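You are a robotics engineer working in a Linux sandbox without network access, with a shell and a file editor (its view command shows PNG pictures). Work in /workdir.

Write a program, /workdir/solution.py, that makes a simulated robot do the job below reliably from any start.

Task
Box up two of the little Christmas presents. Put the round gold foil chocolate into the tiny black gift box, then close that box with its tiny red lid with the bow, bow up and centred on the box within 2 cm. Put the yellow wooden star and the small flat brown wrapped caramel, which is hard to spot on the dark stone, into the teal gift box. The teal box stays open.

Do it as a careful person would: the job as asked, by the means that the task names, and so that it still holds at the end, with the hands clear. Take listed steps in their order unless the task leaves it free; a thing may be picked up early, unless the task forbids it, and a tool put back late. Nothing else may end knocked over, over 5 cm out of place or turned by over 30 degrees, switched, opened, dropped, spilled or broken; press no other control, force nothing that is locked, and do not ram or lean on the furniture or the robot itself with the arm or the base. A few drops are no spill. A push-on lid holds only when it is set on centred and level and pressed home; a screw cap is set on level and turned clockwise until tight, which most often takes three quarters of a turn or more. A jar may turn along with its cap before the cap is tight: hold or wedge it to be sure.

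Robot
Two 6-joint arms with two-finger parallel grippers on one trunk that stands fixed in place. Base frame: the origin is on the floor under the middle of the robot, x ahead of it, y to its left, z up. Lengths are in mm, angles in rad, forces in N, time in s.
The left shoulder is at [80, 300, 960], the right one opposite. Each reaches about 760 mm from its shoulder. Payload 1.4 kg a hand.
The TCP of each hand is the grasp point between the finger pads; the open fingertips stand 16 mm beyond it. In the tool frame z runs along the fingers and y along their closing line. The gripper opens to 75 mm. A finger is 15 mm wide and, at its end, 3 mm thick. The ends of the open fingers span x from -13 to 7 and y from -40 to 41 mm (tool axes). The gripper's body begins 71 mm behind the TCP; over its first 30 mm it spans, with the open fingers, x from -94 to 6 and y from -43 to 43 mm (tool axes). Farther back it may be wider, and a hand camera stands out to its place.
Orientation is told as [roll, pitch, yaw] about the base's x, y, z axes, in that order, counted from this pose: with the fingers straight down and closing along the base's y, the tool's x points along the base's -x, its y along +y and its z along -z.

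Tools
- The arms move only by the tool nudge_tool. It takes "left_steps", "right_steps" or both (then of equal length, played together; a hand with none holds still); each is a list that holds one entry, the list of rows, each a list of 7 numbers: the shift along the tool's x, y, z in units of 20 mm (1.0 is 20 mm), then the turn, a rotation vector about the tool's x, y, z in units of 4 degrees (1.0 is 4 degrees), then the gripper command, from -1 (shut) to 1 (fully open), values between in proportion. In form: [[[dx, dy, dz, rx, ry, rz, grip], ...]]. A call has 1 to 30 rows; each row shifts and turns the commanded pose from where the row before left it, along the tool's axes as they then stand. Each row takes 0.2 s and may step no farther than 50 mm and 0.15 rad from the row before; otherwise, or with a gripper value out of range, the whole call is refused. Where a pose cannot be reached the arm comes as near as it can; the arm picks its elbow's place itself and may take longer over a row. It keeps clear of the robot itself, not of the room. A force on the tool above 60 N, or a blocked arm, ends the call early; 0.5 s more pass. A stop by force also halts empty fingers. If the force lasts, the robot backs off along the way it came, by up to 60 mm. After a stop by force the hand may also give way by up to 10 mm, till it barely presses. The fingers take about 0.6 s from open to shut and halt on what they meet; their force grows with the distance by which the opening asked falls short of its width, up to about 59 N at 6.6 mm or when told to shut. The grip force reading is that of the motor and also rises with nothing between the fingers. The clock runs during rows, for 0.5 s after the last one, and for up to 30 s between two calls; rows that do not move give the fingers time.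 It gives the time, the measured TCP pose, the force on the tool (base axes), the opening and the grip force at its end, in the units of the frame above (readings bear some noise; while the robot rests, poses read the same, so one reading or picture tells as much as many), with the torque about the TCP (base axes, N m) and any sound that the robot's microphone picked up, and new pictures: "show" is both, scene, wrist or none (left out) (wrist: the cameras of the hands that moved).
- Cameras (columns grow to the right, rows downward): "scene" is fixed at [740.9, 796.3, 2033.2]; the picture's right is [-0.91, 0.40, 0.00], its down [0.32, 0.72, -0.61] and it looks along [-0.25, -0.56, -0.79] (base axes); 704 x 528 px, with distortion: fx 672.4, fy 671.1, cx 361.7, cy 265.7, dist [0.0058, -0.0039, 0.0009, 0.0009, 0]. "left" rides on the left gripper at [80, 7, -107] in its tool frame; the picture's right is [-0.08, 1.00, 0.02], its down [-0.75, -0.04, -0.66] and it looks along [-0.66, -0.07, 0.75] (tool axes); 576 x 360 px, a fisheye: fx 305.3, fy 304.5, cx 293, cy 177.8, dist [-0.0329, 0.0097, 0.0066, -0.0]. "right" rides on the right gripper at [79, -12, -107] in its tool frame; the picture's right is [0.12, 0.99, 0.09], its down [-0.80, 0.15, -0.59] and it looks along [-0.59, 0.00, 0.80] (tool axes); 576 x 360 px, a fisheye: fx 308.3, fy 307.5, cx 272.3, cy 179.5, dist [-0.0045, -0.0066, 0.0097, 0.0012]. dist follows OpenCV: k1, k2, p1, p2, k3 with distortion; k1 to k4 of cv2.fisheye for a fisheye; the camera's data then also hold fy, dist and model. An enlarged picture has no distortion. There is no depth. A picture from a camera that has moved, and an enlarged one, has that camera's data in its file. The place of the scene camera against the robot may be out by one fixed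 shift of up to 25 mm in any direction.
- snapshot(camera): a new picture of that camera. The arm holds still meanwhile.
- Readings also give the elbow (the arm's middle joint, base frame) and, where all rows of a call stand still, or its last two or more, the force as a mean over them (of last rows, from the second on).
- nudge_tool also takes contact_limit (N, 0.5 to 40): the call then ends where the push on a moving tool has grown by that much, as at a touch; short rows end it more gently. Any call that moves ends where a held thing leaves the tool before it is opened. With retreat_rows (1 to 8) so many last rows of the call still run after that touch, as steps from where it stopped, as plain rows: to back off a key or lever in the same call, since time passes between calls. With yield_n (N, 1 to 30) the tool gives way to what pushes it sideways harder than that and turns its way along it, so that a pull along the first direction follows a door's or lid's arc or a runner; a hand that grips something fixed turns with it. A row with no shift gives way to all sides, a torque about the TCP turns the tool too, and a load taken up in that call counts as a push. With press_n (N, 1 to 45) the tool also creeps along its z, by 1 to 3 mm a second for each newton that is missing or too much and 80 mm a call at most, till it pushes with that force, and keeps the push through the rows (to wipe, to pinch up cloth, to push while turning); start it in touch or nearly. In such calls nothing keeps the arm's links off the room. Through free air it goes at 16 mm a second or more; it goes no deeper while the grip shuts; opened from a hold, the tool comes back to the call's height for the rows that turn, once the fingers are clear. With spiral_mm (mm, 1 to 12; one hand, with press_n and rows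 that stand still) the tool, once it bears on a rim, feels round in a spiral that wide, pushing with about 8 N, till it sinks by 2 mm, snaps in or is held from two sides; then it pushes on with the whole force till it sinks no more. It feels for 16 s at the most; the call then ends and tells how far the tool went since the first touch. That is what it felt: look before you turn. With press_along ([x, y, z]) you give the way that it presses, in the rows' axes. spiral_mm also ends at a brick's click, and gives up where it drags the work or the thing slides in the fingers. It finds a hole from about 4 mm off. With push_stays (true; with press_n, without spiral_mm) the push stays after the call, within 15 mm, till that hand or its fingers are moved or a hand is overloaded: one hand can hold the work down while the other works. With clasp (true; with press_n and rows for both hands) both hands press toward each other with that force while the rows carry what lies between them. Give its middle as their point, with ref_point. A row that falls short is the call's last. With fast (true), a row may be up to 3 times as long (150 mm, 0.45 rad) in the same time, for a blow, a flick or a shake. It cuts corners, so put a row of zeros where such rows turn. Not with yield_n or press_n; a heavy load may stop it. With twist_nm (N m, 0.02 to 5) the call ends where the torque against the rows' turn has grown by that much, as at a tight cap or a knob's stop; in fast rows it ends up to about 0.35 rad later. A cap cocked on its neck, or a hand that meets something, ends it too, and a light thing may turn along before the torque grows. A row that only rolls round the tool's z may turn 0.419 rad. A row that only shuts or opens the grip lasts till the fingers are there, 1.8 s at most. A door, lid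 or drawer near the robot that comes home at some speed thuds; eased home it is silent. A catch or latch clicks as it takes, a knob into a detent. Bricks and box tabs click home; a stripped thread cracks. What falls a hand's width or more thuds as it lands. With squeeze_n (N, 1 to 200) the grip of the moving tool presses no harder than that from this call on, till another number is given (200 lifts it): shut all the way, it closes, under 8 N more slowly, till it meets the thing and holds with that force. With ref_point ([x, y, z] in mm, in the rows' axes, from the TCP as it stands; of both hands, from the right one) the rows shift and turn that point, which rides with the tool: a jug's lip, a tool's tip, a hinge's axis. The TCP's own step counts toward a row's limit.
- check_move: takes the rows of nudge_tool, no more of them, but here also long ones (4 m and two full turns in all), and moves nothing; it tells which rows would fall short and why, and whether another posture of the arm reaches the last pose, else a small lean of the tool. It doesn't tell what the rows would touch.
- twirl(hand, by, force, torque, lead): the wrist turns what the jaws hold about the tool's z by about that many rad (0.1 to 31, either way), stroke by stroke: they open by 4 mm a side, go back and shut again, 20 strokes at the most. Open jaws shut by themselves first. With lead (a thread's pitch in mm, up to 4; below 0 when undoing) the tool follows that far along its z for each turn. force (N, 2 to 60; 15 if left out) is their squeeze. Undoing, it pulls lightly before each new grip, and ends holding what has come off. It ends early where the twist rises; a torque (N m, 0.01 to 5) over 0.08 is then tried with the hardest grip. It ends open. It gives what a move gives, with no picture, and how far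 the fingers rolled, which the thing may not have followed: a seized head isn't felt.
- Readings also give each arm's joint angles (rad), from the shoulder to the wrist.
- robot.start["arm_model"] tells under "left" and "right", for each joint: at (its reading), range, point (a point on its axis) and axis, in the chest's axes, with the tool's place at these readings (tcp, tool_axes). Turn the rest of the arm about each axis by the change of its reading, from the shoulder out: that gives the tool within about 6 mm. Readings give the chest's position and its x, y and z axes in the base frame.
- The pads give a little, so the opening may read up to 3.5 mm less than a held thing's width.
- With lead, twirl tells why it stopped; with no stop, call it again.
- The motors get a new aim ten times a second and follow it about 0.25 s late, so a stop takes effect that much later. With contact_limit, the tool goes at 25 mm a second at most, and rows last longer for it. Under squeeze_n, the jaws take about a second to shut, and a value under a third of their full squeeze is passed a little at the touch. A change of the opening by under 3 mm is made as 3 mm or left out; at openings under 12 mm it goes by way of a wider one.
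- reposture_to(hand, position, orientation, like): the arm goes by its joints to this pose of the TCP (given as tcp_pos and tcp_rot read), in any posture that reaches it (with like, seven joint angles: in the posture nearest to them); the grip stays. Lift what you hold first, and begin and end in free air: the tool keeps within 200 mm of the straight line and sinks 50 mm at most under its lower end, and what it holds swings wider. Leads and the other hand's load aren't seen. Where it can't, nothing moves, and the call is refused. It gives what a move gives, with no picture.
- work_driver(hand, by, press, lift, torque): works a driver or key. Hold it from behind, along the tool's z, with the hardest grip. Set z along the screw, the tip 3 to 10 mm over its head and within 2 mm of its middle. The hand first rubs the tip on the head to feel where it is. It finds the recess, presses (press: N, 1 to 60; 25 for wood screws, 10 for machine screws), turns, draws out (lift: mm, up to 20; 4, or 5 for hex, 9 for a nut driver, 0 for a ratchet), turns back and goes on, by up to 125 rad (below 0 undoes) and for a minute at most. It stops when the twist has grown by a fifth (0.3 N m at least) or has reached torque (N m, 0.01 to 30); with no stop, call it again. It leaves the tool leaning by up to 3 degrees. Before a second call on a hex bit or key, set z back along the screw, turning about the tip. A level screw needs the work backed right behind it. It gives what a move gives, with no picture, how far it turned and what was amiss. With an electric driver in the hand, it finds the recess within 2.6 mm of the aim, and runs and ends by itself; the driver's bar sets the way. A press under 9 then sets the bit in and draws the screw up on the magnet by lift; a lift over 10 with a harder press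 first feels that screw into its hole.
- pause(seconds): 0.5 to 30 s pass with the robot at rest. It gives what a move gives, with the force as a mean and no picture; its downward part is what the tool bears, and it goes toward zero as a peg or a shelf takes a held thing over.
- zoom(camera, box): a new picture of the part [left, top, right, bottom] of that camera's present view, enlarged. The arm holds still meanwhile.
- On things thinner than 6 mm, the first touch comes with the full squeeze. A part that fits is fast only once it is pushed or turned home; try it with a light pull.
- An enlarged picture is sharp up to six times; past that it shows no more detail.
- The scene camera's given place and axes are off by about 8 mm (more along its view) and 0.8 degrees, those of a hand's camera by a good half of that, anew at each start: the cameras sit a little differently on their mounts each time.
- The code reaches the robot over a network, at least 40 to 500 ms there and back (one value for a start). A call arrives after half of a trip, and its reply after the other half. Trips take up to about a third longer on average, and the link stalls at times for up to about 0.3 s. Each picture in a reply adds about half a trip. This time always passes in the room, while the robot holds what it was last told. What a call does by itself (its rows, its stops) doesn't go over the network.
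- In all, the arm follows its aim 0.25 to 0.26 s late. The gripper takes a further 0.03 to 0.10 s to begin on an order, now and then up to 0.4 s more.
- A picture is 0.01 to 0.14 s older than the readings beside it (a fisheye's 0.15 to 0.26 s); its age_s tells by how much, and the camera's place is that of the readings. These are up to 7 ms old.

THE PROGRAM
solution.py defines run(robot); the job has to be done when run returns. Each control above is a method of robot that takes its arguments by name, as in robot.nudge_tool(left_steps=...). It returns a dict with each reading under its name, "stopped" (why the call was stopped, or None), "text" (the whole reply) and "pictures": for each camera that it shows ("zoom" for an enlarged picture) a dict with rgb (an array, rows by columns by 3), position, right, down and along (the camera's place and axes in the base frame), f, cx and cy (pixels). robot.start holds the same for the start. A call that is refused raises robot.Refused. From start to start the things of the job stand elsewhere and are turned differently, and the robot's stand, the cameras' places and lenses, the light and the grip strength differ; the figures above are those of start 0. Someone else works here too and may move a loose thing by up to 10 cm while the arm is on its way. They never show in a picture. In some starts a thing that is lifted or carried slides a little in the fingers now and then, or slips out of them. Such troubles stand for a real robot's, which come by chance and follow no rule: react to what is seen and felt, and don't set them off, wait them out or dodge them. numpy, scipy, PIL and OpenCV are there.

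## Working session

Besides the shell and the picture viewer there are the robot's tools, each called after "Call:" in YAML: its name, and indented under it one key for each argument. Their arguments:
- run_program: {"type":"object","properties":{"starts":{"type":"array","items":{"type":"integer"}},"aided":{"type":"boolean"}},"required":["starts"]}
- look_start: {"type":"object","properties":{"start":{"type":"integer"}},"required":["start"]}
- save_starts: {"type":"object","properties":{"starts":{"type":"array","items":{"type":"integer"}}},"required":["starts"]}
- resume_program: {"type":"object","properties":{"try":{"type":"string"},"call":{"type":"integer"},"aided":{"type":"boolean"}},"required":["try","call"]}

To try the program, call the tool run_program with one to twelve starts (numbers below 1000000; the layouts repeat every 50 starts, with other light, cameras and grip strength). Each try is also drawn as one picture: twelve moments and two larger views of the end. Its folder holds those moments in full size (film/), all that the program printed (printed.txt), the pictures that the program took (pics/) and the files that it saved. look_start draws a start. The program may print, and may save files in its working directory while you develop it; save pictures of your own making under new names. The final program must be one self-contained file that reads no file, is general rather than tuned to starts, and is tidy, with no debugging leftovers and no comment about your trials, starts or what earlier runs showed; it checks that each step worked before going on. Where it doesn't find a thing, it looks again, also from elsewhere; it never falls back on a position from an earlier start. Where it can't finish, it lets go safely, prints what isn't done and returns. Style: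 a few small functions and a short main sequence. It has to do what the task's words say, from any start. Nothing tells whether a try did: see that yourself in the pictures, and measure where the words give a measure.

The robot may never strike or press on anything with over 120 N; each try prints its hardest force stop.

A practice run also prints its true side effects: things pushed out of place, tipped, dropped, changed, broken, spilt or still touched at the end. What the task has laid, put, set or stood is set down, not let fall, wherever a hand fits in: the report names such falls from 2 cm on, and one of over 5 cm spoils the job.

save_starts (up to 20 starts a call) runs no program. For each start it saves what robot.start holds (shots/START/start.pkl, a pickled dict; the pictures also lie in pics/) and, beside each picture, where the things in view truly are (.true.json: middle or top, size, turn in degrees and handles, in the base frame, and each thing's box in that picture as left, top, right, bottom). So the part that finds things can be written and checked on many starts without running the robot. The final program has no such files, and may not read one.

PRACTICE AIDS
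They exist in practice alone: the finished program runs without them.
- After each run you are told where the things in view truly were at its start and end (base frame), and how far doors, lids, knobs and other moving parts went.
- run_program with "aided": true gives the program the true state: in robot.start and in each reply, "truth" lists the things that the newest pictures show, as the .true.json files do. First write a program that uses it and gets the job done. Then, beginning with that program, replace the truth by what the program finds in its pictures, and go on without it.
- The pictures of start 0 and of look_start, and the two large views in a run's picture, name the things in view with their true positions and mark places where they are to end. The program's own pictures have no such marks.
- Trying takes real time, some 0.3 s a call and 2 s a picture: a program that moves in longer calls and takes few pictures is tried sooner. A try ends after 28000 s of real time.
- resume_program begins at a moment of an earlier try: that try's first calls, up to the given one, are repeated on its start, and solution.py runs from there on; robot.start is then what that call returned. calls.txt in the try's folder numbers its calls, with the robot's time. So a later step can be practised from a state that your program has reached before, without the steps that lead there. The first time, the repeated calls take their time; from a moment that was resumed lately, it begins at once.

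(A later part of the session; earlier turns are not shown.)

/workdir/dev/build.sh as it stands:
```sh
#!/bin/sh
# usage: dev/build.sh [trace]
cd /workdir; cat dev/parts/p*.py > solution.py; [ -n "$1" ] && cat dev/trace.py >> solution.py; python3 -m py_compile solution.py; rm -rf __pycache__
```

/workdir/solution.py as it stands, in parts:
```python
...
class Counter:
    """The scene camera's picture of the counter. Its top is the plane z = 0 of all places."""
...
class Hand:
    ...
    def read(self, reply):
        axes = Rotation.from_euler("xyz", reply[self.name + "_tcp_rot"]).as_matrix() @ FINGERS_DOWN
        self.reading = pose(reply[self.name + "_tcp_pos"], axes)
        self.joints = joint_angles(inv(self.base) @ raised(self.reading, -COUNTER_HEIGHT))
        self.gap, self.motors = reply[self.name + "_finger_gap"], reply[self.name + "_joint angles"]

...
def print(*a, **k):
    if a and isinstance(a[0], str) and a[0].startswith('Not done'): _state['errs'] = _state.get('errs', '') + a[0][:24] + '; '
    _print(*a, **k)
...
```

```bash
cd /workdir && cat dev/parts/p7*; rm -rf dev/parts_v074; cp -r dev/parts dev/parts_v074
```

```text
# ---------------------------------------------------------------- the job

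class Bench:
    """The robot at its counter, with the places of the things as last seen."""

    def __init__(self, robot):
        self.robot, self.counter = robot, None
        self.hands = [Hand(robot, "left"), Hand(robot, "right")]
        self.places = {}
        self.colours, self.backgrounds = {}, {}    # of each thing that has been felt: its colour, a view without it
        self.packed, self.regripped, self.doubted, self.misses = set(), set(), [], []
        self.moves = dict.fromkeys(BOX_OF, 0)
        self.clutter = np.zeros(MAP_SIZE[::-1].astype(int), np.float32)

    def terrain(self, thing=None, box=None):
        return Terrain(self.clutter, {shape: place for shape, place in self.places.items() if shape is not thing}, box)

    # ---- moving

    def travel(self, hand, goal):
        """Go to some joint angles, rising over whatever is near the way. A load is kept as low as is safe."""
        terrain, berth = self.terrain(hand.load), 35 if hand.load else 90
        heights = np.maximum(terrain.travel, ndimage.maximum_filter(terrain.tight, 2 * berth + 1))
        load = [carry(hand.hold, hand.load.skin)] if hand.load else []
        points = np.vstack([hand_points(FULL_GAP), hand_points(30), *load])
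        path = np.linspace(hand.joints, goal, 2 + int(norm((goal - hand.joints) * (5, 5, 4, 3, 2, 1.5)) / 0.25))
        lifts = depth(heights, hand.place_at(path), points) + (18 if hand.load else 30)
        lifts = ndimage.maximum_filter1d(np.r_[max(lifts[0], 0), lifts[1:-1], max(lifts[-1], 0)], 3)
        lifts = np.max(lifts - 20 * abs(np.subtract.outer(*[np.arange(len(path))] * 2)), 1)
        hand.follow([*hand.lifted(path, lifts), goal], stride=30 if hand.load else 40)

    def hover(self, hand, tool, height):
        self.travel(hand, hand.lifted(hand.joints_for(tool), height))

    def rise(self, hand, height, stride=8):
        hand.follow([hand.lifted(hand.aim, height)], stride)

    def park(self, hand):
        if norm(hand.joints - hand.posture(*PARKED)) > 0.2:
            self.travel(hand, hand.posture(*PARKED))
            hand.renew_aim()

    def touch_down(self, hand, tool):
        """Ease down on a tool pose, but not far into what stops the hand before."""
        allowed = hand.place[2, 3] - tool[2, 3] + 16
        for _ in range(8):
            height = hand.place[2, 3] - tool[2, 3]
            drop = min(height, 0.5 * height + 2, allowed)
            if drop < 1:
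                break
            hand.steer(hand.above(tool, height - drop))
            allowed = min(allowed - drop, hand.place[2, 3] - tool[2, 3] + 5)

    def approach(self, hand, goal, gate, tolerance, target=None):
        """Line up by camera `gate` mm over the tool pose that goal() gives, then come down on it."""
        for above in (18, 10, 6, 3, 1, 0, 0, 0):
            hand.steer(hand.above(goal(), gate + above))
            view = self.look(hand, target)
            miss = apart(hand.place, hand.above(goal(), gate + above))
            if above <= 10 and (hand.place - goal())[2, 3] > gate + above + 22:
                raise Setback(f"something is in the way of the {hand.name} hand")
            if above <= 10 and miss < tolerance:
                break
        if target:
            self.confirm(hand, view, target)
        if miss > 3 * tolerance:
            raise Setback(f"the {hand.name} hand does not line up")
        self.touch_down(hand, goal())

    # ---- looking

    def look(self, hand, target=None):
        """Take a picture with a hand's camera. It tells the places of the hand, its load and a target."""
        glance = hand.glance().without(finger_parts(hand.gap))
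        if hand.load:
            self.inspect(hand, glance)
            glance = glance.without(hand.load.parts, hand.hold, 21)
        stone = glance.seen_from(hand.place).without(placed(self.places, hand.load), margin=21)
        fix = self.counter.track(stone)
        if fix:
            hand.learn(hand.joints, fix[0].place @ inv(glance.place))
            self.counter.extend(fix[0])
        elif target is TEAL_BOX:    # it hides the stone, and serves as the landmark instead
            seen, score = fit([glance.seen_from(hand.place)], target, self.places[target], SLIDE, (3.0, 1.2), leash=20)
            if score > 0.5:
                hand.learn(hand.joints, self.places[target] @ inv(seen) @ hand.place)
        view = glance.seen_from(hand.place)
        if target and not target.glossy:
            overhead = self.counter.view.without(placed(self.places, target, *self.packed), margin=3)
            ways = SLIDE[:2] if target is CHOCOLATE else SLIDE_AND_TURN
            self.places[target] = fit([overhead, view], target, self.places[target], ways, leash=20)[0]
        return view

    def inspect(self, hand, glance):
        """See that the load is still between the fingers, and follow it if it has slid down."""
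        thing = hand.load
        shape = thing.squashed(hand.hold[1, :3], hand.gap) if thing is LID else thing
        hold, score = fit([glance], shape, hand.hold, [np.r_[hand.place[2, :3] * (1, 0, 1), 0, 0, 0]])
        if not thing.glossy and score > max(0.5, showing([glance], shape, hand.hold) + 0.2):
            hand.hold = hold
        if hand.gap < 8 or thing is LID and area_of(self.colours[LID], glance, BOW, hand.hold) < 60:
            hand.load, hand.width = None, hand.width * (hand.gap > 8)
            raise Setback(f"the {thing.name} has left the fingers")
        if hand.gap < hand.width - thing.give - 20:    # set down aslant and from higher up, it lies flat again
            ahead = np.cross(hand.place[:3, 1], (0, 0, 1))
            aslant = shifted(hand.place, np.r_[0, 0, 0.75 * thing.radius, 0.5 * ahead])
            hand.hold, hand.width = inv(aslant) @ hand.place @ hand.hold, hand.gap
            raise Setback(f"the {thing.name} has turned on edge in the fingers")

    def is_there(self, hand, view, shape):
        """Whether the hand's view, or else the scene camera, shows a thing where the last survey found it."""
        place, blocking = self.places[shape], finger_parts(hand.gap) + HOUSING
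        found_again = any(apart(place, doubted) < 5 for doubted in self.doubted)
        if found_again if shape.glossy else showing([view], shape, place) > 0.4:
            return True
        if hand.load:
            blocking += placed({hand.load: hand.hold})
        now = self.counter.close_up(carry(place, shape.corners)).without(blocking, hand.place, 15)
        others = placed(self.places, shape, BOX_OF.get(shape))
        likeness = unchanged(self.counter.view.without(others, margin=3), now, shape, place)
        if likeness is not None:
            return likeness > 0.25
        if found_again or shape.glossy or shape is CHOCOLATE and crinkles(view, shape, place) > 2:
            return True
        return search(view, shape, place[:2, 3] + grid(*[np.arange(-12, 13, 3)] * 2), 1)[0][1] > 0.3

    def confirm(self, hand, view, shape):
        if not self.is_there(hand, view, shape):
            self.doubted.append(self.places[shape])
            self.lose(shape)
            raise Setback(f"the {shape.name} is not where it was")

    def lose(self, shape):
        """Forget a thing's place, and until the next survey keep clear of where it may be."""
        middle = np.int32(self.places.pop(shape)[:2, 3] - MAP_CORNER)
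        nearby = cv2.circle(np.zeros_like(self.clutter), middle, int(100 + shape.radius), shape.size[2], -1)
        self.clutter = np.maximum(self.clutter, nearby)

    def outlooks(self, hand):
        """Postures from which a hand's camera sees its side of the counter."""
        farther = np.clip(self.counter.front() - 375, 0, 110)
        return [hand.posture(x + farther, y, 115, lean + farther / 350, roll) for x, y, lean, roll in OUTLOOKS]

    def calibrate(self):
        """Bring the scene camera, the hand cameras and the arms into one frame."""
        for hand in self.hands:
            x, y, _ = hand.place[:3, 3]
            hand.follow([hand.joints_for(pose((min(x, 300), y, 100), hand.place[:3, :3]))])
            hand.find_fingers()
        self.counter, shots = Counter(self.robot), []
        for hand in self.hands:
            for outlook in self.outlooks(hand):
                hand.follow([outlook], stride=40)
                shots.append((hand, hand.joints, hand.glance().without(finger_parts(hand.gap))))
            hand.follow([hand.posture(*PARKED)], stride=40)
        for _ in range(2):
            self.counter.level([fix for _, _, _, fix in self.locate(shots)])
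        located = [entry[:3] for entry in self.locate(shots)]
        factor = oversize(located)
        self.counter.adopt(replace(self.counter.view, place=shrunk(self.counter.view.place, factor)))
        for hand, joints, place in 2 * located:
            hand.learn(joints, shrunk(place, factor))

    def locate(self, shots):
        """For each of the hands' pictures that matches the grain: hand, joint angles, place and match."""
        located = []
        for hand, joints, glance in shots:
            fix = self.counter.recognise(glance.seen_from(hand.place_at(joints)))
            if fix:
                located.append((hand, joints, fix[0].place @ inv(glance.place), fix))
                hand.learn(*located[-1][1:3])
        if not all(hand.fixes for hand in self.hands):
            raise Setback("a hand's camera does not recognise the counter")
        return located

    def take_stock(self):
        """Find every thing in a new picture of the scene camera: on the counter or in its box."""
        last, self.places = self.places, {}
        self.counter.photograph()
        for shape in (TEAL_BOX, STAR, LID, BLACK_BOX, CHOCOLATE, CARAMEL):
            place = self.on_counter(shape, last.get(shape))
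            if self.is_inside(shape, place, last.get(shape)):
                self.packed.add(shape)
                box = self.places[BOX_OF[shape]]
                near = shape in last and apart(last[shape], box) < 20
                place = last[shape] if near else box
            else:
                self.packed.discard(shape)
            if place is not None:
                self.places[shape] = place
            if shape is BLACK_BOX:
                self.judge_lid()
        self.backgrounds.update(dict.fromkeys(self.packed, self.counter.view))

    def on_counter(self, shape, last):
        """The best match on the counter for a thing, given its last place."""
        view, tracked = self.counter.view, shape in self.colours and last is not None
        expected = None if shape in self.packed - {LID} else last
        place = self.counter.find(shape, self.places, expected, self.backgrounds.get(shape), self.misses)
        if place is None and tracked and shape is LID and area_of(self.colours[LID], view, BOW, last) > 800:
            return view.at_height(last, 0)    # its colour shows where its outline is lost against the room
        return place

    def is_inside(self, thing, place, last):
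        """Whether a thing that has been handled is in its box; `place` is the best match on the counter."""
        box = BOX_OF.get(thing)
        if thing is LID or thing not in self.colours or box not in self.places:
            return False
        covered = box is BLACK_BOX and LID in self.places and self.places[LID][2, 3] > 10
        beside = place is not None and apart(place, self.places[box]) < box.radius + 100
        if thing in self.packed and (covered or not beside):
            return True
        view, mouth = self.counter.view, block(*box.size[:2] - 5, box.size[2], box.size[2])
        shown = area_of(self.colours[thing], view, mouth, self.places[box])
        if thing not in self.packed:    # it can only have dropped in, and its colour could be another thing's
            stayed = place is not None and last is not None and apart(place, last) < 20
            shown = 0 if stayed else min(shown, changed_area(self.backgrounds[thing], view, mouth, self.places[box]))
        return shown > 0.05 * np.prod(thing.size[:2])

    def judge_lid(self):
        """Note whether the lid lies on the black box, and whether it is centred on it."""
        if LID in self.places and BLACK_BOX in self.places:
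            lid, box = self.counter.view.at_height(self.places[LID], BLACK_BOX.size[2]), self.places[BLACK_BOX]
            if apart(lid, box) < 2 * LID_OFF:
                self.places[LID] = lid
            if apart(lid, box) < LID_OFF:
                self.packed.add(LID)

    def survey(self):
        for hand in self.hands:
            self.park(hand)
        self.take_stock()
        self.clutter = self.counter.clutter(self.places)

    def look_around(self, shape):
        """Seek a thing with all the cameras, wherever the scene camera does not see bare stone."""
        views = [self.counter.view]
        for hand in self.hands:
            for outlook in self.outlooks(hand):
                self.travel(hand, outlook)
                views.append(self.look(hand))
            self.park(hand)
        spots = grid(np.arange(self.counter.front() - 20, 780, 3), range(-600, 600, 3), [0])
        spots = spots[(on_map(self.counter.bare, spots) == 0) & (on_map(self.terrain().tight, spots) == 0)]
        views = [view.without(placed(self.places)) for view in views]
        place = best_sighting(views, shape, spots, self.backgrounds.get(shape), self.misses)
        if place is None:
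            raise Setback(f"the {shape.name} is nowhere to be seen")
        self.places[shape] = place
        self.clutter = self.counter.clutter(self.places)

    # ---- handling

    def pick(self, hand, thing, grasp, width):
        hand.opening, hand.width = min(width + GRASP_ROOM, FULL_GAP), width
        self.hover(hand, self.places[thing] @ grasp, 60)
        self.confirm(hand, self.look(hand), thing)
        self.approach(hand, lambda: self.places[thing] @ grasp, thing.size[2], 2.0, thing)
        self.look(hand)
        place, hold = self.places[thing], inv(hand.place) @ self.places[thing]
        if (hand.place - place @ grasp)[2, 3] > 9:
            raise Setback(f"the fingers do not get down beside the {thing.name}")
        hand.grip(0, squeeze_n=thing.squeeze)
        if not thing.give or hand.gap > width - 4:
            self.rise(hand, 10, stride=1)    # frees fingertips that drag on the counter
        first_gap = hand.gap
        if thing.give:
            hand.grip(first_gap)    # or the fingers would go on working their way into a soft thing
        if not -9 - thing.give < first_gap - width < 9:
            self.misses.append(place)
            raise Setback(f"the fingers do not feel the {thing.name}")
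        core = colours(self.counter.view, thing.corners * (0.5, 0.5, 1), place)
        self.colours.setdefault(thing, np.nanmedian(core, (0, 1)))
        self.backgrounds[thing] = self.counter.view.without(thing.parts, place)
        hand.load, hand.width = thing, max(width, first_gap)
        hand.hold = pose((0, (inv(grasp) - hold)[1, 3], 0)) @ hold
        self.rise(hand, 35)
        self.look(hand)
        if hand.gap < first_gap - 0.15 and thing not in self.regripped | {LID}:
            self.regripped.add(thing)
            raise Setback(f"the {thing.name} is creeping out of the fingers")

    def drag(self, thing, hand, start, end):
        hand.opening = DRAG_GAP
        self.hover(hand, start, 60)
        self.confirm(hand, self.look(hand), thing)
        self.approach(hand, lambda: start, 10, 2.0)
        hand.steer(end)
        self.rise(hand, 40)

    def topple_star(self):
        """Lay the star flat if it has landed on edge, and tell whether it had."""
        place = self.counter.find(STANDING_STAR, self.places, background=self.backgrounds[STAR])
        if place is not None:
            self.places[STANDING_STAR] = place
            self.drag(STANDING_STAR, *plan_topple(self.hands, self.counter, self.terrain(STANDING_STAR), place))
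        return place is not None

    def release(self, hand, room, height):
        """Open the fingers, note where the load lies, and rise clear of it."""
        thing, place = hand.load, hand.place @ hand.hold
        self.places[thing], hand.load = upright(*place[:2, 3], heading(place), place[2, 3] * (thing is LID)), None
        hand.let_go(room)
        self.rise(hand, height)

    def stage(self, hand, place):
        """Set the load down on the counter."""
        self.hover(hand, place @ inv(hand.hold), 40)
        self.look(hand)
        self.approach(hand, lambda: place @ inv(hand.hold), 5, 6.0)
        self.release(hand, max(GRASP_ROOM, hand.load.slack), 45)

    def best_seat(self, hand, box):
        """Where to let go of the load, in the frame of its box."""
        terrain = self.terrain(hand.load, box)
        seating = seats_for(hand, terrain, hand.load, box, self.places[box])
        costs, tools = seat_costs(hand, terrain, hand.load, seating, inv(hand.hold)[None], np.array([hand.width]))
        if not np.isfinite(costs).any():
            raise Setback(f"the {box.name} is out of reach")
        return inv(self.places[box]) @ tools[costs.argmin(), 0] @ hand.hold

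    def seat(self, hand, box):
        """Set the load down in or on its box."""
        thing, seat = hand.load, self.best_seat(hand, box)

        def goal():
            return self.places[box] @ seat @ inv(hand.hold)

        def gate():
            return max(box.size[2] + 5 - carry(seat, thing.skin)[:, 2].min(), 4)
        self.hover(hand, goal(), gate() + 35)
        self.confirm(hand, self.look(hand), box)
        seat = self.best_seat(hand, box)
        self.approach(hand, goal, gate(), 1.5 if box is BLACK_BOX else 2.5, box)
        self.packed.add(thing)
        self.release(hand, thing.slack, gate() + 35)
        if thing is LID and fit([self.look(hand)], LID, self.places[LID])[1] < 0.3:
            self.lose(LID)

    def move(self, thing):
        """Bring a thing to its box, or to a place from where a hand can take it there."""
        box = BOX_OF[thing]
        if thing is STAR and thing in self.backgrounds and thing not in self.places and self.topple_star():
            return
        for shape in (thing, box):
            if shape not in self.places:
                self.look_around(shape)
        bearable = 4 + 5 * self.moves[thing]    # an awkward grasp is better than dragging again and again
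        drag = plan_drag(self.hands, self.counter, self.terrain(thing), thing, self.places[thing], bearable)
        if drag:
            return self.drag(thing, *drag)
        hand, grasp, width, stage = plan_move(self.hands, self.counter, self.terrain, thing, box, self.places)
        self.pick(hand, thing, grasp, width)
        if stage is None:
            self.seat(hand, box)
        else:
            self.stage(hand, stage)

    def set_aside(self, hand):
        """Put the load back where it came from, or on a nearer place that is still free."""
        thing, box, origin = hand.load, BOX_OF[hand.load], self.places[hand.load]
        self.counter.photograph()
        others = {shape: place for shape, place in self.places.items() if shape not in (thing, box)}
        box_place = self.counter.find(box, others, self.places.get(box))
        terrain = Terrain(self.clutter, others if box_place is None else {**others, box: box_place})
        places = np.concatenate([[origin], staging_places(hand, self.counter, terrain, thing, origin)])
        costs = reach_costs(hand, terrain, places, inv(hand.hold)[None], np.array([hand.width]))[:, 0]
        costs[0] = np.inf if depth(terrain.tight, origin, thing.skin) > 1 else min(costs[0], 10)
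        costs += norm((places - hand.place @ hand.hold)[:, :2, 3], axis=1) / 10
        self.stage(hand, places[costs.argmin()])

    def recover(self):
        """Let go safely after a setback."""
        for hand in self.hands:
            for _ in range(2):
                if hand.load:
                    self.attempt(self.set_aside, hand)
            hand.load = None
            if hand.place[2, 3] < 80:
                self.attempt(hand.let_go, GRASP_ROOM)
                self.attempt(self.rise, hand, 50)

    def attempt(self, step, *arguments):
        """Run a step and tell whether it went through."""
        try:
            step(*arguments)
        except (Setback, self.robot.Refused, ValueError, cv2.error) as setback:
            print("Setback:", setback)
            return False
        return True

    def next_thing(self):
        """The first thing that is not where it belongs and is still worth a try. The lid waits for the chocolate."""
        waiting = set() if CHOCOLATE in self.packed else {LID}
        to_do = (thing for thing in BOX_OF if thing not in self.packed | waiting and self.moves[thing] < MOVES)
        return next(to_do, None)

    def advance(self, thing):
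        """Move a thing once, and see what has come of it."""
        self.moves[thing] += 1
        if not self.attempt(self.move, thing):
            self.recover()
        self.attempt(self.survey)


def run(robot):
    bench = Bench(robot)
    if bench.attempt(bench.calibrate) and bench.attempt(bench.survey):
        for thing in iter(bench.next_thing, None):
            bench.advance(thing)
    for thing, box in BOX_OF.items():
        if thing not in bench.packed:
            print(f"Not done: the {thing.name} is not {'on' if thing is LID else 'in'} the {box.name}.")
```

```bash
cd /workdir && dev/build.sh t && ls runs | tail -40 | tr '\n' ' '; df -h /workdir | tail -1
```

```text
069_start235 069_start237 069_start238 070_start118 070_start136 070_start150 070_start152 070_start167 070_start187 070_start202 070_start237 070_start239 070_start272 070_start280 070_start281 071_start118 071_start264 071_start268 071_start269 071_start276 071_start322 072_start118 073_start268 073_start301 073_start303 073_start305 073_start307 073_start310 073_start311 073_start313 073_start316 073_start320 073_start323 073_start328 074_start118 074_start273 074_start280 074_start310 074_start323 074_start330 /dev/vda        252G  8.6G   73G  11% /
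```

Call:
run_program:
  starts: [352,354,356,359,362,365,367,369,371,374,377,379]

```text
start 352: the program ran to its end; ended at 394 s after 264 calls; force stops 0; side effects: none; picture: runs/075_start352/film.png
truly, at the start (base frame, mm): foil chocolate middle [488.0, -154.0, 925.0], turned 132.0 degrees; small gift box middle [495.0, -269.0, 930.0], turned 74.0 degrees; lid with a bow middle [582.0, -159.0, 926.0], turned -53.0 degrees; wooden star middle [677.0, 332.0, 924.0], turned -57.0 degrees; gift box middle [556.0, 210.0, 947.0], turned -34.0 degrees; wrapped caramel middle [587.0, -28.0, 926.0], turned 101.0 degrees; front packing tape middle [709.0, -320.0, 1001.0], turned -93.0 degrees; mug middle [798.0, 255.0, 965.0], turned -140.0 degrees; box lid middle [580.0, -636.0, 937.0], turned -88.0 degrees; teaspoon middle [823.0, 127.0, 920.0], turned -147.0 degrees
truly, at the end (base frame, mm): foil chocolate middle [497.0, -269.0, 929.0], turned 114.0 degrees; small gift box middle [495.0, -269.0, 930.0], turned 74.0 degrees; lid with a bow middle [495.0, -269.0, 951.0], turned -106.0 degrees; wooden star middle [560.0, 209.0, 928.0], turned -95.0 degrees; gift box middle [556.0, 210.0, 947.0], turned -34.0 degrees; wrapped caramel middle [552.0, 208.0, 946.0], turned 133.0 degrees; box lid middle [580.0, -636.0, 937.0], turned -88.0 degrees
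truly, parts that move: top kitchen chest drawer slides from 0 (shut) to 585 (open) mm: 0 at the start, 0 to 0 on the way, 0 at the end; second kitchen chest drawer slides from 0 (shut) to 585 (open) mm: 0 at the start, 0 to 0 on the way, 0 at the end; filter tap handle turns from 0 (shut) to 90 (open) degrees: -0 at the start, -0 to -0 on the way, -0 at the end
                                                                                                                                                                                                                                                                                                                                                                                                                                                                                                                                                                                                                                                                                                                                                                                                                                                                                                                                                                                                                                                                                                                                                                                                                                                                                                                                                                                                                                                                                                                                                                                                                                                                                                                                                                                                                                                                                                                                                                                                                                                                                                                   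                                                                                                                                                                                                                                                                                                                                                                                                                                                       real 778 s cpu 135 mb 285

start 354: the program ran to its end; ended at 467 s after 243 calls; force stops 0; side effects: none; picture: runs/075_start354/film.png
truly, at the start (base frame, mm): foil chocolate middle [404.0, -180.0, 920.0], turned -55.0 degrees; small gift box middle [521.0, -283.0, 925.0], turned -154.0 degrees; lid with a bow middle [587.0, -178.0, 921.0], turned 49.0 degrees; wooden star middle [511.0, 327.0, 920.0], turned 117.0 degrees; gift box middle [603.0, 95.0, 943.0], turned -172.0 degrees; wrapped caramel middle [414.0, 141.0, 921.0], turned 5.0 degrees; front packing tape middle [648.0, -336.0, 997.0], turned -88.0 degrees; marker pen middle [699.0, -136.0, 920.0], turned -98.0 degrees; box lid middle [559.0, -657.0, 933.0], turned -116.0 degrees; top kitchen chest drawer middle [648.0, -39.0, 779.0], slid to 0.0 (shut 0.0, open 585.0); mug middle [733.0, 335.0, 961.0], turned -88.0 degrees
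truly, at the end (base frame, mm): small gift box middle [522.0, -283.0, 925.0], turned -154.0 degrees; lid with a bow middle [523.0, -282.0, 946.0], turned 26.0 degrees; wooden star middle [593.0, 97.0, 924.0], turned 64.0 degrees; gift box middle [603.0, 95.0, 943.0], turned -172.0 degrees; wrapped caramel middle [605.0, 93.0, 941.0], turned 76.0 degrees; box lid middle [559.0, -657.0, 933.0], turned -116.0 degrees
truly, parts that move: top kitchen chest drawer slides from 0 (shut) to 585 (open) mm: 0 at the start, 0 to 0 on the way, 0 at the end; second kitchen chest drawer slides from 0 (shut) to 585 (open) mm: 0 at the start, 0 to 0 on the way, 0 at the end; filter tap handle turns from 0 (shut) to 90 (open) degrees: -0 at the start, -0 to -0 on the way, -0 at the end
                                                                                                                                                                                                                                                                                                                                                                                                                                                                                                                                                                                                                                                                                                                                                                                                                                                                                                                                                                                                                                                                                                                                                                                                                                                                                                                                                                                                                                                                                                                                                                                                                                                                             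                                                                                                                                                                                                                                                                                                                                                                                                                                                                                                                                                                                                                                                                                                                                                                                                                                                           #105 the lid is not where it was;  real 721 s cpu 84 mb 290

start 356: the program ran to its end; ended at 395 s after 269 calls; force stops 0; side effects: none; picture: runs/075_start356/film.png
truly, at the start (base frame, mm): foil chocolate middle [571.0, -342.0, 909.0], turned 16.0 degrees; small gift box middle [425.0, -180.0, 914.0], turned -49.0 degrees; lid with a bow middle [414.0, 192.0, 910.0], turned 23.0 degrees; wooden star middle [539.0, -399.0, 909.0], turned 21.0 degrees; gift box middle [635.0, 60.0, 932.0], turned -7.0 degrees; wrapped caramel middle [419.0, -88.0, 910.0], turned -170.0 degrees; front packing tape middle [643.0, -378.0, 986.0], turned -89.0 degrees; mug middle [694.0, 288.0, 950.0], turned -122.0 degrees; marker pen middle [699.0, -179.0, 909.0], turned -99.0 degrees; top kitchen chest drawer middle [651.0, -80.0, 769.0], slid to 0.0 (shut 0.0, open 585.0); plastic cup middle [694.0, 504.0, 800.0], turned -84.0 degrees
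truly, at the end (base frame, mm): foil chocolate middle [425.0, -179.0, 913.0], turned 73.0 degrees; small gift box middle [425.0, -180.0, 914.0], turned -49.0 degrees; lid with a bow middle [425.0, -179.0, 937.0], turned -48.0 degrees; wooden star middle [624.0, 66.0, 913.0], turned -10.0 degrees; gift box middle [632.0, 58.0, 932.0], turned -6.0 degrees; wrapped caramel middle [630.0, 52.0, 930.0], turned -128.0 degrees
truly, parts that move: top kitchen chest drawer slides from 0 (shut) to 585 (open) mm: 0 at the start, 0 to 0 on the way, 0 at the end; second kitchen chest drawer slides from 0 (shut) to 585 (open) mm: 0 at the start, 0 to 0 on the way, 0 at the end
                                                                                                                                                                                                                                                                                                                                                                                                                                                                                                                                                                                                                                                                                                                                                                                                                                                                                                                                                                                                                                                                                                                                                                                                                                                                                                                                                                                                                                                                                                                                                                                                                                                                                                                                                                                        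                                                                                                                                                                                                                                                                                                                                                                                                                                                                                                                                                                                                                                                                                                                                                                                  real 708 s cpu 103 mb 292

start 359: the program ran to its end; ended at 345 s after 260 calls; force stops 0; side effects: none; picture: runs/075_start359/film.png
truly, at the start (base frame, mm): foil chocolate middle [530.0, -28.0, 925.0], turned -8.0 degrees; small gift box middle [525.0, -146.0, 930.0], turned 61.0 degrees; lid with a bow middle [615.0, -416.0, 926.0], turned 40.0 degrees; wooden star middle [638.0, 358.0, 924.0], turned -129.0 degrees; gift box middle [606.0, 216.0, 947.0], turned 13.0 degrees; wrapped caramel middle [514.0, 62.0, 926.0], turned 105.0 degrees; front packing tape middle [758.0, -312.0, 1001.0], turned -89.0 degrees; mug middle [760.0, 285.0, 966.0], turned -129.0 degrees; box lid middle [590.0, -685.0, 937.0], turned -97.0 degrees; marker pen middle [811.0, -112.0, 925.0], turned -99.0 degrees
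truly, at the end (base frame, mm): foil chocolate middle [527.0, -148.0, 929.0], turned -39.0 degrees; small gift box middle [525.0, -146.0, 930.0], turned 61.0 degrees; lid with a bow middle [526.0, -145.0, 951.0], turned 61.0 degrees; wooden star middle [609.0, 213.0, 928.0], turned -120.0 degrees; gift box middle [606.0, 216.0, 947.0], turned 14.0 degrees; wrapped caramel middle [607.0, 215.0, 946.0], turned 86.0 degrees
truly, parts that move: top kitchen chest drawer slides from 0 (shut) to 585 (open) mm: 0 at the start, 0 to 0 on the way, 0 at the end; second kitchen chest drawer slides from 0 (shut) to 585 (open) mm: 0 at the start, 0 to 0 on the way, 0 at the end; filter tap handle turns from 0 (shut) to 90 (open) degrees: -0 at the start, -0 to -0 on the way, -0 at the end
                                                                                                                                                                                                                                                                                                                                                                                                                                                                                                                                                                                                                                                                                                                                                                                                                                                                                                                                                                                                                                                                                                                                                                                                                                                                                                                                                                                                                                                                                                                                                                                                                                                                      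                                                                                                                                                                                                                                                                                                                                                                                                                                                                                                                                                                                                                                                                                                                                                                                                                                                                  #109 the lid is not where it was;  real 666 s cpu 87 mb 290

start 362: the program ran to its end; ended at 351 s after 227 calls; force stops 0; side effects: none; picture: runs/075_start362/film.png
truly, at the start (base frame, mm): foil chocolate middle [532.0, -98.0, 927.0], turned -41.0 degrees; small gift box middle [442.0, -182.0, 932.0], turned -146.0 degrees; lid with a bow middle [580.0, -349.0, 928.0], turned -81.0 degrees; wooden star middle [426.0, 303.0, 926.0], turned 135.0 degrees; gift box middle [597.0, 100.0, 949.0], turned 14.0 degrees; wrapped caramel middle [440.0, 144.0, 928.0], turned 60.0 degrees; front packing tape middle [660.0, -292.0, 1003.0], turned -89.0 degrees; mug middle [717.0, 344.0, 967.0], turned -158.0 degrees; box lid middle [518.0, -688.0, 939.0], turned -66.0 degrees; marker pen middle [713.0, -93.0, 927.0], turned -99.0 degrees
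truly, at the end (base frame, mm): foil chocolate middle [444.0, -181.0, 931.0], turned 169.0 degrees; small gift box middle [442.0, -182.0, 932.0], turned -146.0 degrees; lid with a bow middle [443.0, -181.0, 955.0], turned -146.0 degrees; wooden star middle [587.0, 102.0, 930.0], turned 136.0 degrees; gift box middle [597.0, 100.0, 949.0], turned 14.0 degrees; wrapped caramel middle [594.0, 98.0, 948.0], turned 74.0 degrees; box lid middle [518.0, -688.0, 939.0], turned -66.0 degrees
truly, parts that move: top kitchen chest drawer slides from 0 (shut) to 585 (open) mm: 0 at the start, 0 to 0 on the way, 0 at the end; second kitchen chest drawer slides from 0 (shut) to 585 (open) mm: 0 at the start, 0 to 0 on the way, 0 at the end
                                                                                                                                                                                                                                                                                                                                                                                                                                                                                                                                                                                                                                                                                                                                                                                                                                                                                                                                                                                                                                                                                                                                                                                                                                                                                                                                                                                                                                                                                                                                                                                                                                                                                                                        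                                                                                                                                                                                                                                                                                                                                                                                                                                                                                                                                                                                                                                                                                                                                                                                                                                                  real 687 s cpu 104 mb 276

start 365: the program ran to its end; ended at 329 s after 232 calls; force stops 0; side effects: none; picture: runs/075_start365/film.png
truly, at the start (base frame, mm): foil chocolate middle [425.0, 28.0, 926.0], turned -58.0 degrees; small gift box middle [618.0, -302.0, 931.0], turned -118.0 degrees; lid with a bow middle [586.0, -82.0, 927.0], turned 143.0 degrees; wooden star middle [519.0, 422.0, 925.0], turned -72.0 degrees; gift box middle [602.0, 165.0, 948.0], turned 0.0 degrees; wrapped caramel middle [477.0, 96.0, 927.0], turned -138.0 degrees; front packing tape middle [690.0, -227.0, 1002.0], turned -83.0 degrees; box lid middle [629.0, -556.0, 938.0], turned -111.0 degrees
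truly, at the end (base frame, mm): foil chocolate middle [620.0, -304.0, 930.0], turned -177.0 degrees; small gift box middle [621.0, -304.0, 931.0], turned -115.0 degrees; lid with a bow middle [621.0, -306.0, 954.0], turned 66.0 degrees; wooden star middle [600.0, 159.0, 929.0], turned -149.0 degrees; gift box middle [603.0, 164.0, 948.0], turned 0.0 degrees; wrapped caramel middle [602.0, 164.0, 947.0], turned -115.0 degrees; box lid middle [629.0, -556.0, 938.0], turned -111.0 degrees
truly, parts that move: top kitchen chest drawer slides from 0 (shut) to 585 (open) mm: 0 at the start, 0 to 0 on the way, 0 at the end; second kitchen chest drawer slides from 0 (shut) to 585 (open) mm: 0 at the start, 0 to 0 on the way, 0 at the end; filter tap handle turns from 0 (shut) to 90 (open) degrees: -0 at the start, -0 to -0 on the way, -0 at the end
                                                                                                                                                                                                                                                                                                                                                                                                                                                                                                                                                                                                                                                                                                                                                                                                                                                                                                                                                                                                                                                                                                                                                                                                                                                                                                                                                                                                                                                                                                                                                                                                    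                                                                                                                                                                                                                                                                                                                                                                                                                                                                                                                                                                                                                                                                                                                                                                                                                                                                                                                                                                       real 570 s cpu 72 mb 288

start 367: the program ran to its end; ended at 372 s after 275 calls; force stops 0; side effects: none; picture: runs/075_start367/film.png
truly, at the start (base frame, mm): foil chocolate middle [587.0, -144.0, 919.0], turned -49.0 degrees; small gift box middle [479.0, -389.0, 924.0], turned -130.0 degrees; lid with a bow middle [413.0, 328.0, 920.0], turned -63.0 degrees; wooden star middle [401.0, -53.0, 918.0], turned 109.0 degrees; gift box middle [589.0, 223.0, 941.0], turned -158.0 degrees; wrapped caramel middle [403.0, 238.0, 920.0], turned 86.0 degrees; front packing tape middle [630.0, -270.0, 995.0], turned -88.0 degrees; box lid middle [489.0, -658.0, 931.0], turned -127.0 degrees; marker pen middle [682.0, -70.0, 919.0], turned -98.0 degrees; mug middle [653.0, 403.0, 959.0], turned -144.0 degrees
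truly, at the end (base frame, mm): foil chocolate middle [480.0, -392.0, 923.0], turned -65.0 degrees; small gift box middle [480.0, -390.0, 924.0], turned -130.0 degrees; lid with a bow middle [480.0, -390.0, 945.0], turned -130.0 degrees; wooden star middle [594.0, 211.0, 922.0], turned -177.0 degrees; gift box middle [591.0, 223.0, 941.0], turned -157.0 degrees; wrapped caramel middle [598.0, 218.0, 940.0], turned 89.0 degrees; box lid middle [489.0, -658.0, 931.0], turned -127.0 degrees
truly, parts that move: top kitchen chest drawer slides from 0 (shut) to 585 (open) mm: 0 at the start, 0 to 0 on the way, 0 at the end; second kitchen chest drawer slides from 0 (shut) to 585 (open) mm: 0 at the start, 0 to 0 on the way, 0 at the end
                                                                                                                                                                                                                                                                                                                                                                                                                                                                                                                                                                                                                                                                                                                                                                                                                                                                                                                                                                                                                                                                                                                                                                                                                                                                                                                                                                                                                                                                                                                                                                                                                                                                                                                   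                                                                                                                                                                                                                                                                                                                                                                                                                                                                                                                                                                                                                                                                                                                                                                                                                                                        real 640 s cpu 79 mb 298

start 369: the program ran to its end; ended at 540 s after 353 calls; force stops 0; side effects: none; picture: runs/075_start369/film.png
truly, at the start (base frame, mm): foil chocolate middle [498.0, -40.0, 920.0], turned -50.0 degrees; small gift box middle [546.0, -321.0, 925.0], turned 10.0 degrees; lid with a bow middle [486.0, 253.0, 921.0], turned 121.0 degrees; wooden star middle [722.0, -270.0, 919.0], turned -51.0 degrees; gift box middle [696.0, 87.0, 942.0], turned -73.0 degrees; wrapped caramel middle [563.0, -42.0, 921.0], turned 144.0 degrees; front packing tape middle [775.0, -345.0, 996.0], turned -84.0 degrees; mug middle [706.0, 284.0, 960.0], turned -87.0 degrees; marker pen middle [812.0, -142.0, 920.0], turned -94.0 degrees
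truly, at the end (base frame, mm): foil chocolate middle [546.0, -321.0, 924.0], turned -110.0 degrees; small gift box middle [546.0, -321.0, 925.0], turned 10.0 degrees; lid with a bow middle [545.0, -321.0, 946.0], turned 10.0 degrees; wooden star middle [703.0, 86.0, 923.0], turned -77.0 degrees; gift box middle [696.0, 87.0, 942.0], turned -73.0 degrees; wrapped caramel middle [699.0, 78.0, 941.0], turned 109.0 degrees
truly, parts that move: top kitchen chest drawer slides from 0 (shut) to 585 (open) mm: 0 at the start, 0 to 0 on the way, 0 at the end; second kitchen chest drawer slides from 0 (shut) to 585 (open) mm: 0 at the start, 0 to 0 on the way, 0 at the end
                                                                                                                                                                                                                                                                                                                                                                                                                                                                                                                                                                                                                                                                                                                                                                                                                                                                                                                                                                                                                                                                                                                                                                                                                                                                                                                                                                                                                                                                                                                                                                                                                                                                                                                                                                                        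                                                                                                                                                                                                                                                                                                                                                                                                                                                                                                                                                                                                                                                                                                                                                                                  real 876 s cpu 101 mb 293

start 371: the program ran to its end; ended at 387 s after 260 calls; force stops 0; side effects: none; picture: runs/075_start371/film.png
truly, at the start (base frame, mm): foil chocolate middle [418.0, -279.0, 926.0], turned -92.0 degrees; small gift box middle [616.0, -271.0, 931.0], turned -145.0 degrees; lid with a bow middle [422.0, 237.0, 927.0], turned 16.0 degrees; wooden star middle [489.0, -317.0, 925.0], turned 34.0 degrees; gift box middle [588.0, 35.0, 948.0], turned -10.0 degrees; wrapped caramel middle [451.0, -31.0, 927.0], turned 141.0 degrees; box lid middle [532.0, -750.0, 938.0], turned -60.0 degrees; front packing tape middle [667.0, -405.0, 1002.0], turned -86.0 degrees
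truly, at the end (base frame, mm): foil chocolate middle [616.0, -270.0, 930.0], turned -138.0 degrees; small gift box middle [616.0, -272.0, 931.0], turned -143.0 degrees; lid with a bow middle [617.0, -272.0, 954.0], turned -147.0 degrees; wooden star middle [584.0, 37.0, 929.0], turned -17.0 degrees; gift box middle [588.0, 35.0, 948.0], turned -10.0 degrees; wrapped caramel middle [592.0, 35.0, 947.0], turned 145.0 degrees
truly, parts that move: top kitchen chest drawer slides from 0 (shut) to 585 (open) mm: 0 at the start, 0 to 0 on the way, 0 at the end; second kitchen chest drawer slides from 0 (shut) to 585 (open) mm: 0 at the start, 0 to 0 on the way, 0 at the end
                                                                                                                                                                                                                                                                                                                                                                                                                                                                                                                                                                                                                                                                                                                                                                                                                                                                                                                                                                                                                                                                                                                                                                                                                                                                                                                                                                                                                                                                                                                                                                                                                                                                                                                                                                                    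                                                                                                                                                                                                                                                                                                                                                                                                                                                                                                                                                                                                                                                                                                                                                                                       real 701 s cpu 82 mb 286

start 374: the program ran to its end; ended at 335 s after 232 calls; force stops 0; side effects: none; picture: runs/075_start374/film.png
truly, at the start (base frame, mm): foil chocolate middle [545.0, -106.0, 920.0], turned -178.0 degrees; small gift box middle [425.0, -55.0, 925.0], turned 128.0 degrees; lid with a bow middle [437.0, -447.0, 921.0], turned 142.0 degrees; wooden star middle [534.0, 289.0, 919.0], turned -158.0 degrees; gift box middle [458.0, 165.0, 942.0], turned 40.0 degrees; wrapped caramel middle [610.0, 16.0, 921.0], turned 132.0 degrees; front packing tape middle [600.0, -384.0, 996.0], turned -95.0 degrees; mug middle [662.0, 263.0, 960.0], turned -157.0 degrees; box lid middle [433.0, -794.0, 932.0], turned -141.0 degrees
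truly, at the end (base frame, mm): foil chocolate middle [427.0, -53.0, 924.0], turned -144.0 degrees; small gift box middle [425.0, -55.0, 925.0], turned 128.0 degrees; lid with a bow middle [426.0, -55.0, 946.0], turned 128.0 degrees; wooden star middle [460.0, 161.0, 923.0], turned -136.0 degrees; gift box middle [458.0, 165.0, 942.0], turned 40.0 degrees; wrapped caramel middle [457.0, 164.0, 941.0], turned 175.0 degrees; front packing tape middle [600.0, -384.0, 996.0], turned -95.0 degrees; box lid middle [433.0, -794.0, 932.0], turned -141.0 degrees
truly, parts that move: top kitchen chest drawer slides from 0 (shut) to 585 (open) mm: 0 at the start, 0 to 0 on the way, 0 at the end; second kitchen chest drawer slides from 0 (shut) to 585 (open) mm: 0 at the start, 0 to 0 on the way, 0 at the end
                                                                                                                                                                                                                                                                                                                                                                                                                                                                                                                                                                                                                                                                                                                                                                                                                                                                                                                                                                                                                                                                                                                                                                                                                                                                                                                                                                                                                                                                                                                                                                                                                                                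                                                                                                                                                                                                                                                                                                                                                                                                                                                                                                                                                                                                                                                                                                                                                                                                                                                                                                                          real 749 s cpu 135 mb 282

start 377: the program ran to its end; ended at 583 s after 312 calls; force stops 0; side effects: none; picture: runs/075_start377/film.png
truly, at the start (base frame, mm): foil chocolate middle [580.0, -50.0, 912.0], turned 132.0 degrees; small gift box middle [594.0, -413.0, 916.0], turned 90.0 degrees; lid with a bow middle [634.0, -305.0, 913.0], turned 65.0 degrees; wooden star middle [534.0, 343.0, 911.0], turned -29.0 degrees; gift box middle [653.0, 120.0, 934.0], turned 2.0 degrees; wrapped caramel middle [556.0, 133.0, 912.0], turned -11.0 degrees; mug middle [767.0, 275.0, 952.0], turned -127.0 degrees; front packing tape middle [763.0, -374.0, 988.0], turned -91.0 degrees; marker pen middle [824.0, -177.0, 912.0], turned -101.0 degrees
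truly, at the end (base frame, mm): foil chocolate middle [594.0, -413.0, 916.0], turned 112.0 degrees; small gift box middle [594.0, -413.0, 916.0], turned 90.0 degrees; lid with a bow middle [595.0, -413.0, 938.0], turned 90.0 degrees; wooden star middle [649.0, 123.0, 915.0], turned -74.0 degrees; gift box middle [653.0, 120.0, 934.0], turned 2.0 degrees; wrapped caramel middle [655.0, 122.0, 932.0], turned -124.0 degrees
truly, parts that move: top kitchen chest drawer slides from 0 (shut) to 585 (open) mm: 0 at the start, 0 to 0 on the way, 0 at the end; second kitchen chest drawer slides from 0 (shut) to 585 (open) mm: 0 at the start, 0 to 0 on the way, 0 at the end
                                                                                                                                                                                                                                                                                                                                                                                                                                                                                                                                                                                                                                                                                                                                                                                                                                                                                                                                                                                                                                                                                                                                                                                                                                                                                                                                                                                                                                                                                                                                                                                                                                                                                                                                                                                       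                                                                                                                                                                                                                                                                                                                                                                                                                                                                                                                                                                                                                                                                                                                                              #170 the star has left the fingers;  real 836 s cpu 100 mb 300

start 379: the program ran to its end; ended at 395 s after 256 calls; force stops 0; side effects: none; picture: runs/075_start379/film.png
truly, at the start (base frame, mm): foil chocolate middle [517.0, -257.0, 917.0], turned 144.0 degrees; small gift box middle [548.0, -327.0, 922.0], turned -76.0 degrees; lid with a bow middle [446.0, -492.0, 918.0], turned -153.0 degrees; wooden star middle [521.0, 224.0, 916.0], turned -145.0 degrees; gift box middle [548.0, 85.0, 939.0], turned 1.0 degrees; wrapped caramel middle [401.0, -89.0, 918.0], turned 21.0 degrees; front packing tape middle [642.0, -396.0, 993.0], turned -92.0 degrees; marker pen middle [706.0, -200.0, 917.0], turned -102.0 degrees; top kitchen chest drawer middle [663.0, -99.0, 776.0], slid to 0.0 (shut 0.0, open 585.0); mug middle [737.0, 216.0, 957.0], turned -133.0 degrees
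truly, at the end (base frame, mm): foil chocolate middle [549.0, -327.0, 921.0], turned 150.0 degrees; small gift box middle [548.0, -327.0, 922.0], turned -76.0 degrees; lid with a bow middle [548.0, -327.0, 943.0], turned -76.0 degrees; wooden star middle [551.0, 76.0, 920.0], turned -133.0 degrees; gift box middle [548.0, 85.0, 939.0], turned 1.0 degrees; wrapped caramel middle [547.0, 81.0, 938.0], turned 24.0 degrees
truly, parts that move: top kitchen chest drawer slides from 0 (shut) to 585 (open) mm: 0 at the start, 0 to 0 on the way, 0 at the end; second kitchen chest drawer slides from 0 (shut) to 585 (open) mm: 0 at the start, 0 to 0 on the way, 0 at the end
                                                                                                                                                                                                                                                                                                                                                                                                                                                                                                                                                                                                                                                                                                                                                                                                                                                                                                                                                                                                                                                                                                                                                                                                                                                                                                                                                                                                                                                                                                                                                                                                                                                                                                                                                                                         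                                                                                                                                                                                                                                                                                                                                                                                                                                                                                                                                                                                                                                                                                                                                         #196 the caramel has left the fingers;  real 741 s cpu 115 mb 282
```

```bash
cd /workdir && dev/build.sh && awk 'length>120' solution.py | wc -l && grep -n -i -E "truth|pickle|open\(|start [0-9]|debug|trial|earlier|TODO|imwrite|np\.save" solution.py; python3 - <<'E'
import ast,re,collections
src=open('/workdir/solution.py').read()
t=ast.parse(src)
names=collections.Counter(re.findall(r'[A-Za-z_][A-Za-z_0-9]*',src))
defs=set()
for n in ast.walk(t):
    if isinstance(n,(ast.FunctionDef,ast.ClassDef)): defs.add(n.name)
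    if isinstance(n,ast.Name) and isinstance(n.ctx,ast.Store): defs.add(n.id)
    if isinstance(n,ast.Attribute) and isinstance(n.ctx,ast.Store): defs.add(n.attr)
    if isinstance(n,ast.arg): defs.add(n.arg)
    if isinstance(n,ast.alias): defs.add(n.asname or n.name)
print('once:',[d for d in defs if names[d]<2])
for f in ast.walk(t):
    if isinstance(f,ast.FunctionDef):
        st={n.id for n in ast.walk(f) if isinstance(n,ast.Name) and isinstance(n.ctx,ast.Store)}|{a.arg for a in f.args.args}
        ld={n.id for n in ast.walk(f) if isinstance(n,ast.Name) and isinstance(n.ctx,ast.Load)}
        u=st-ld-{'_','self','cls'}
        if u: print(f.name,u)
print(sorted(((f.end_lineno-f.lineno+1,f.name) for f in ast.walk(t) if isinstance(f,ast.FunctionDef)),reverse=True)[:6])
E
grep -n "print(" solution.py; tail -12 solution.py; wc -l solution.py
```

```text
0
once: []
[(28, 'pick'), (25, 'find'), (21, 'look'), (20, 'plan_drag'), (19, 'calibrate'), (18, 'take_stock')]
1390:            print("Setback:", setback)
1415:            print(f"Not done: the {thing.name} is not {'on' if thing is LID else 'in'} the {box.name}.")
            self.recover()
        self.attempt(self.survey)


def run(robot):
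    bench = Bench(robot)
    if bench.attempt(bench.calibrate) and bench.attempt(bench.survey):
        for thing in iter(bench.next_thing, None):
            bench.advance(thing)
    for thing, box in BOX_OF.items():
        if thing not in bench.packed:
            print(f"Not done: the {thing.name} is not {'on' if thing is LID else 'in'} the {box.name}.")
1415 solution.py
```

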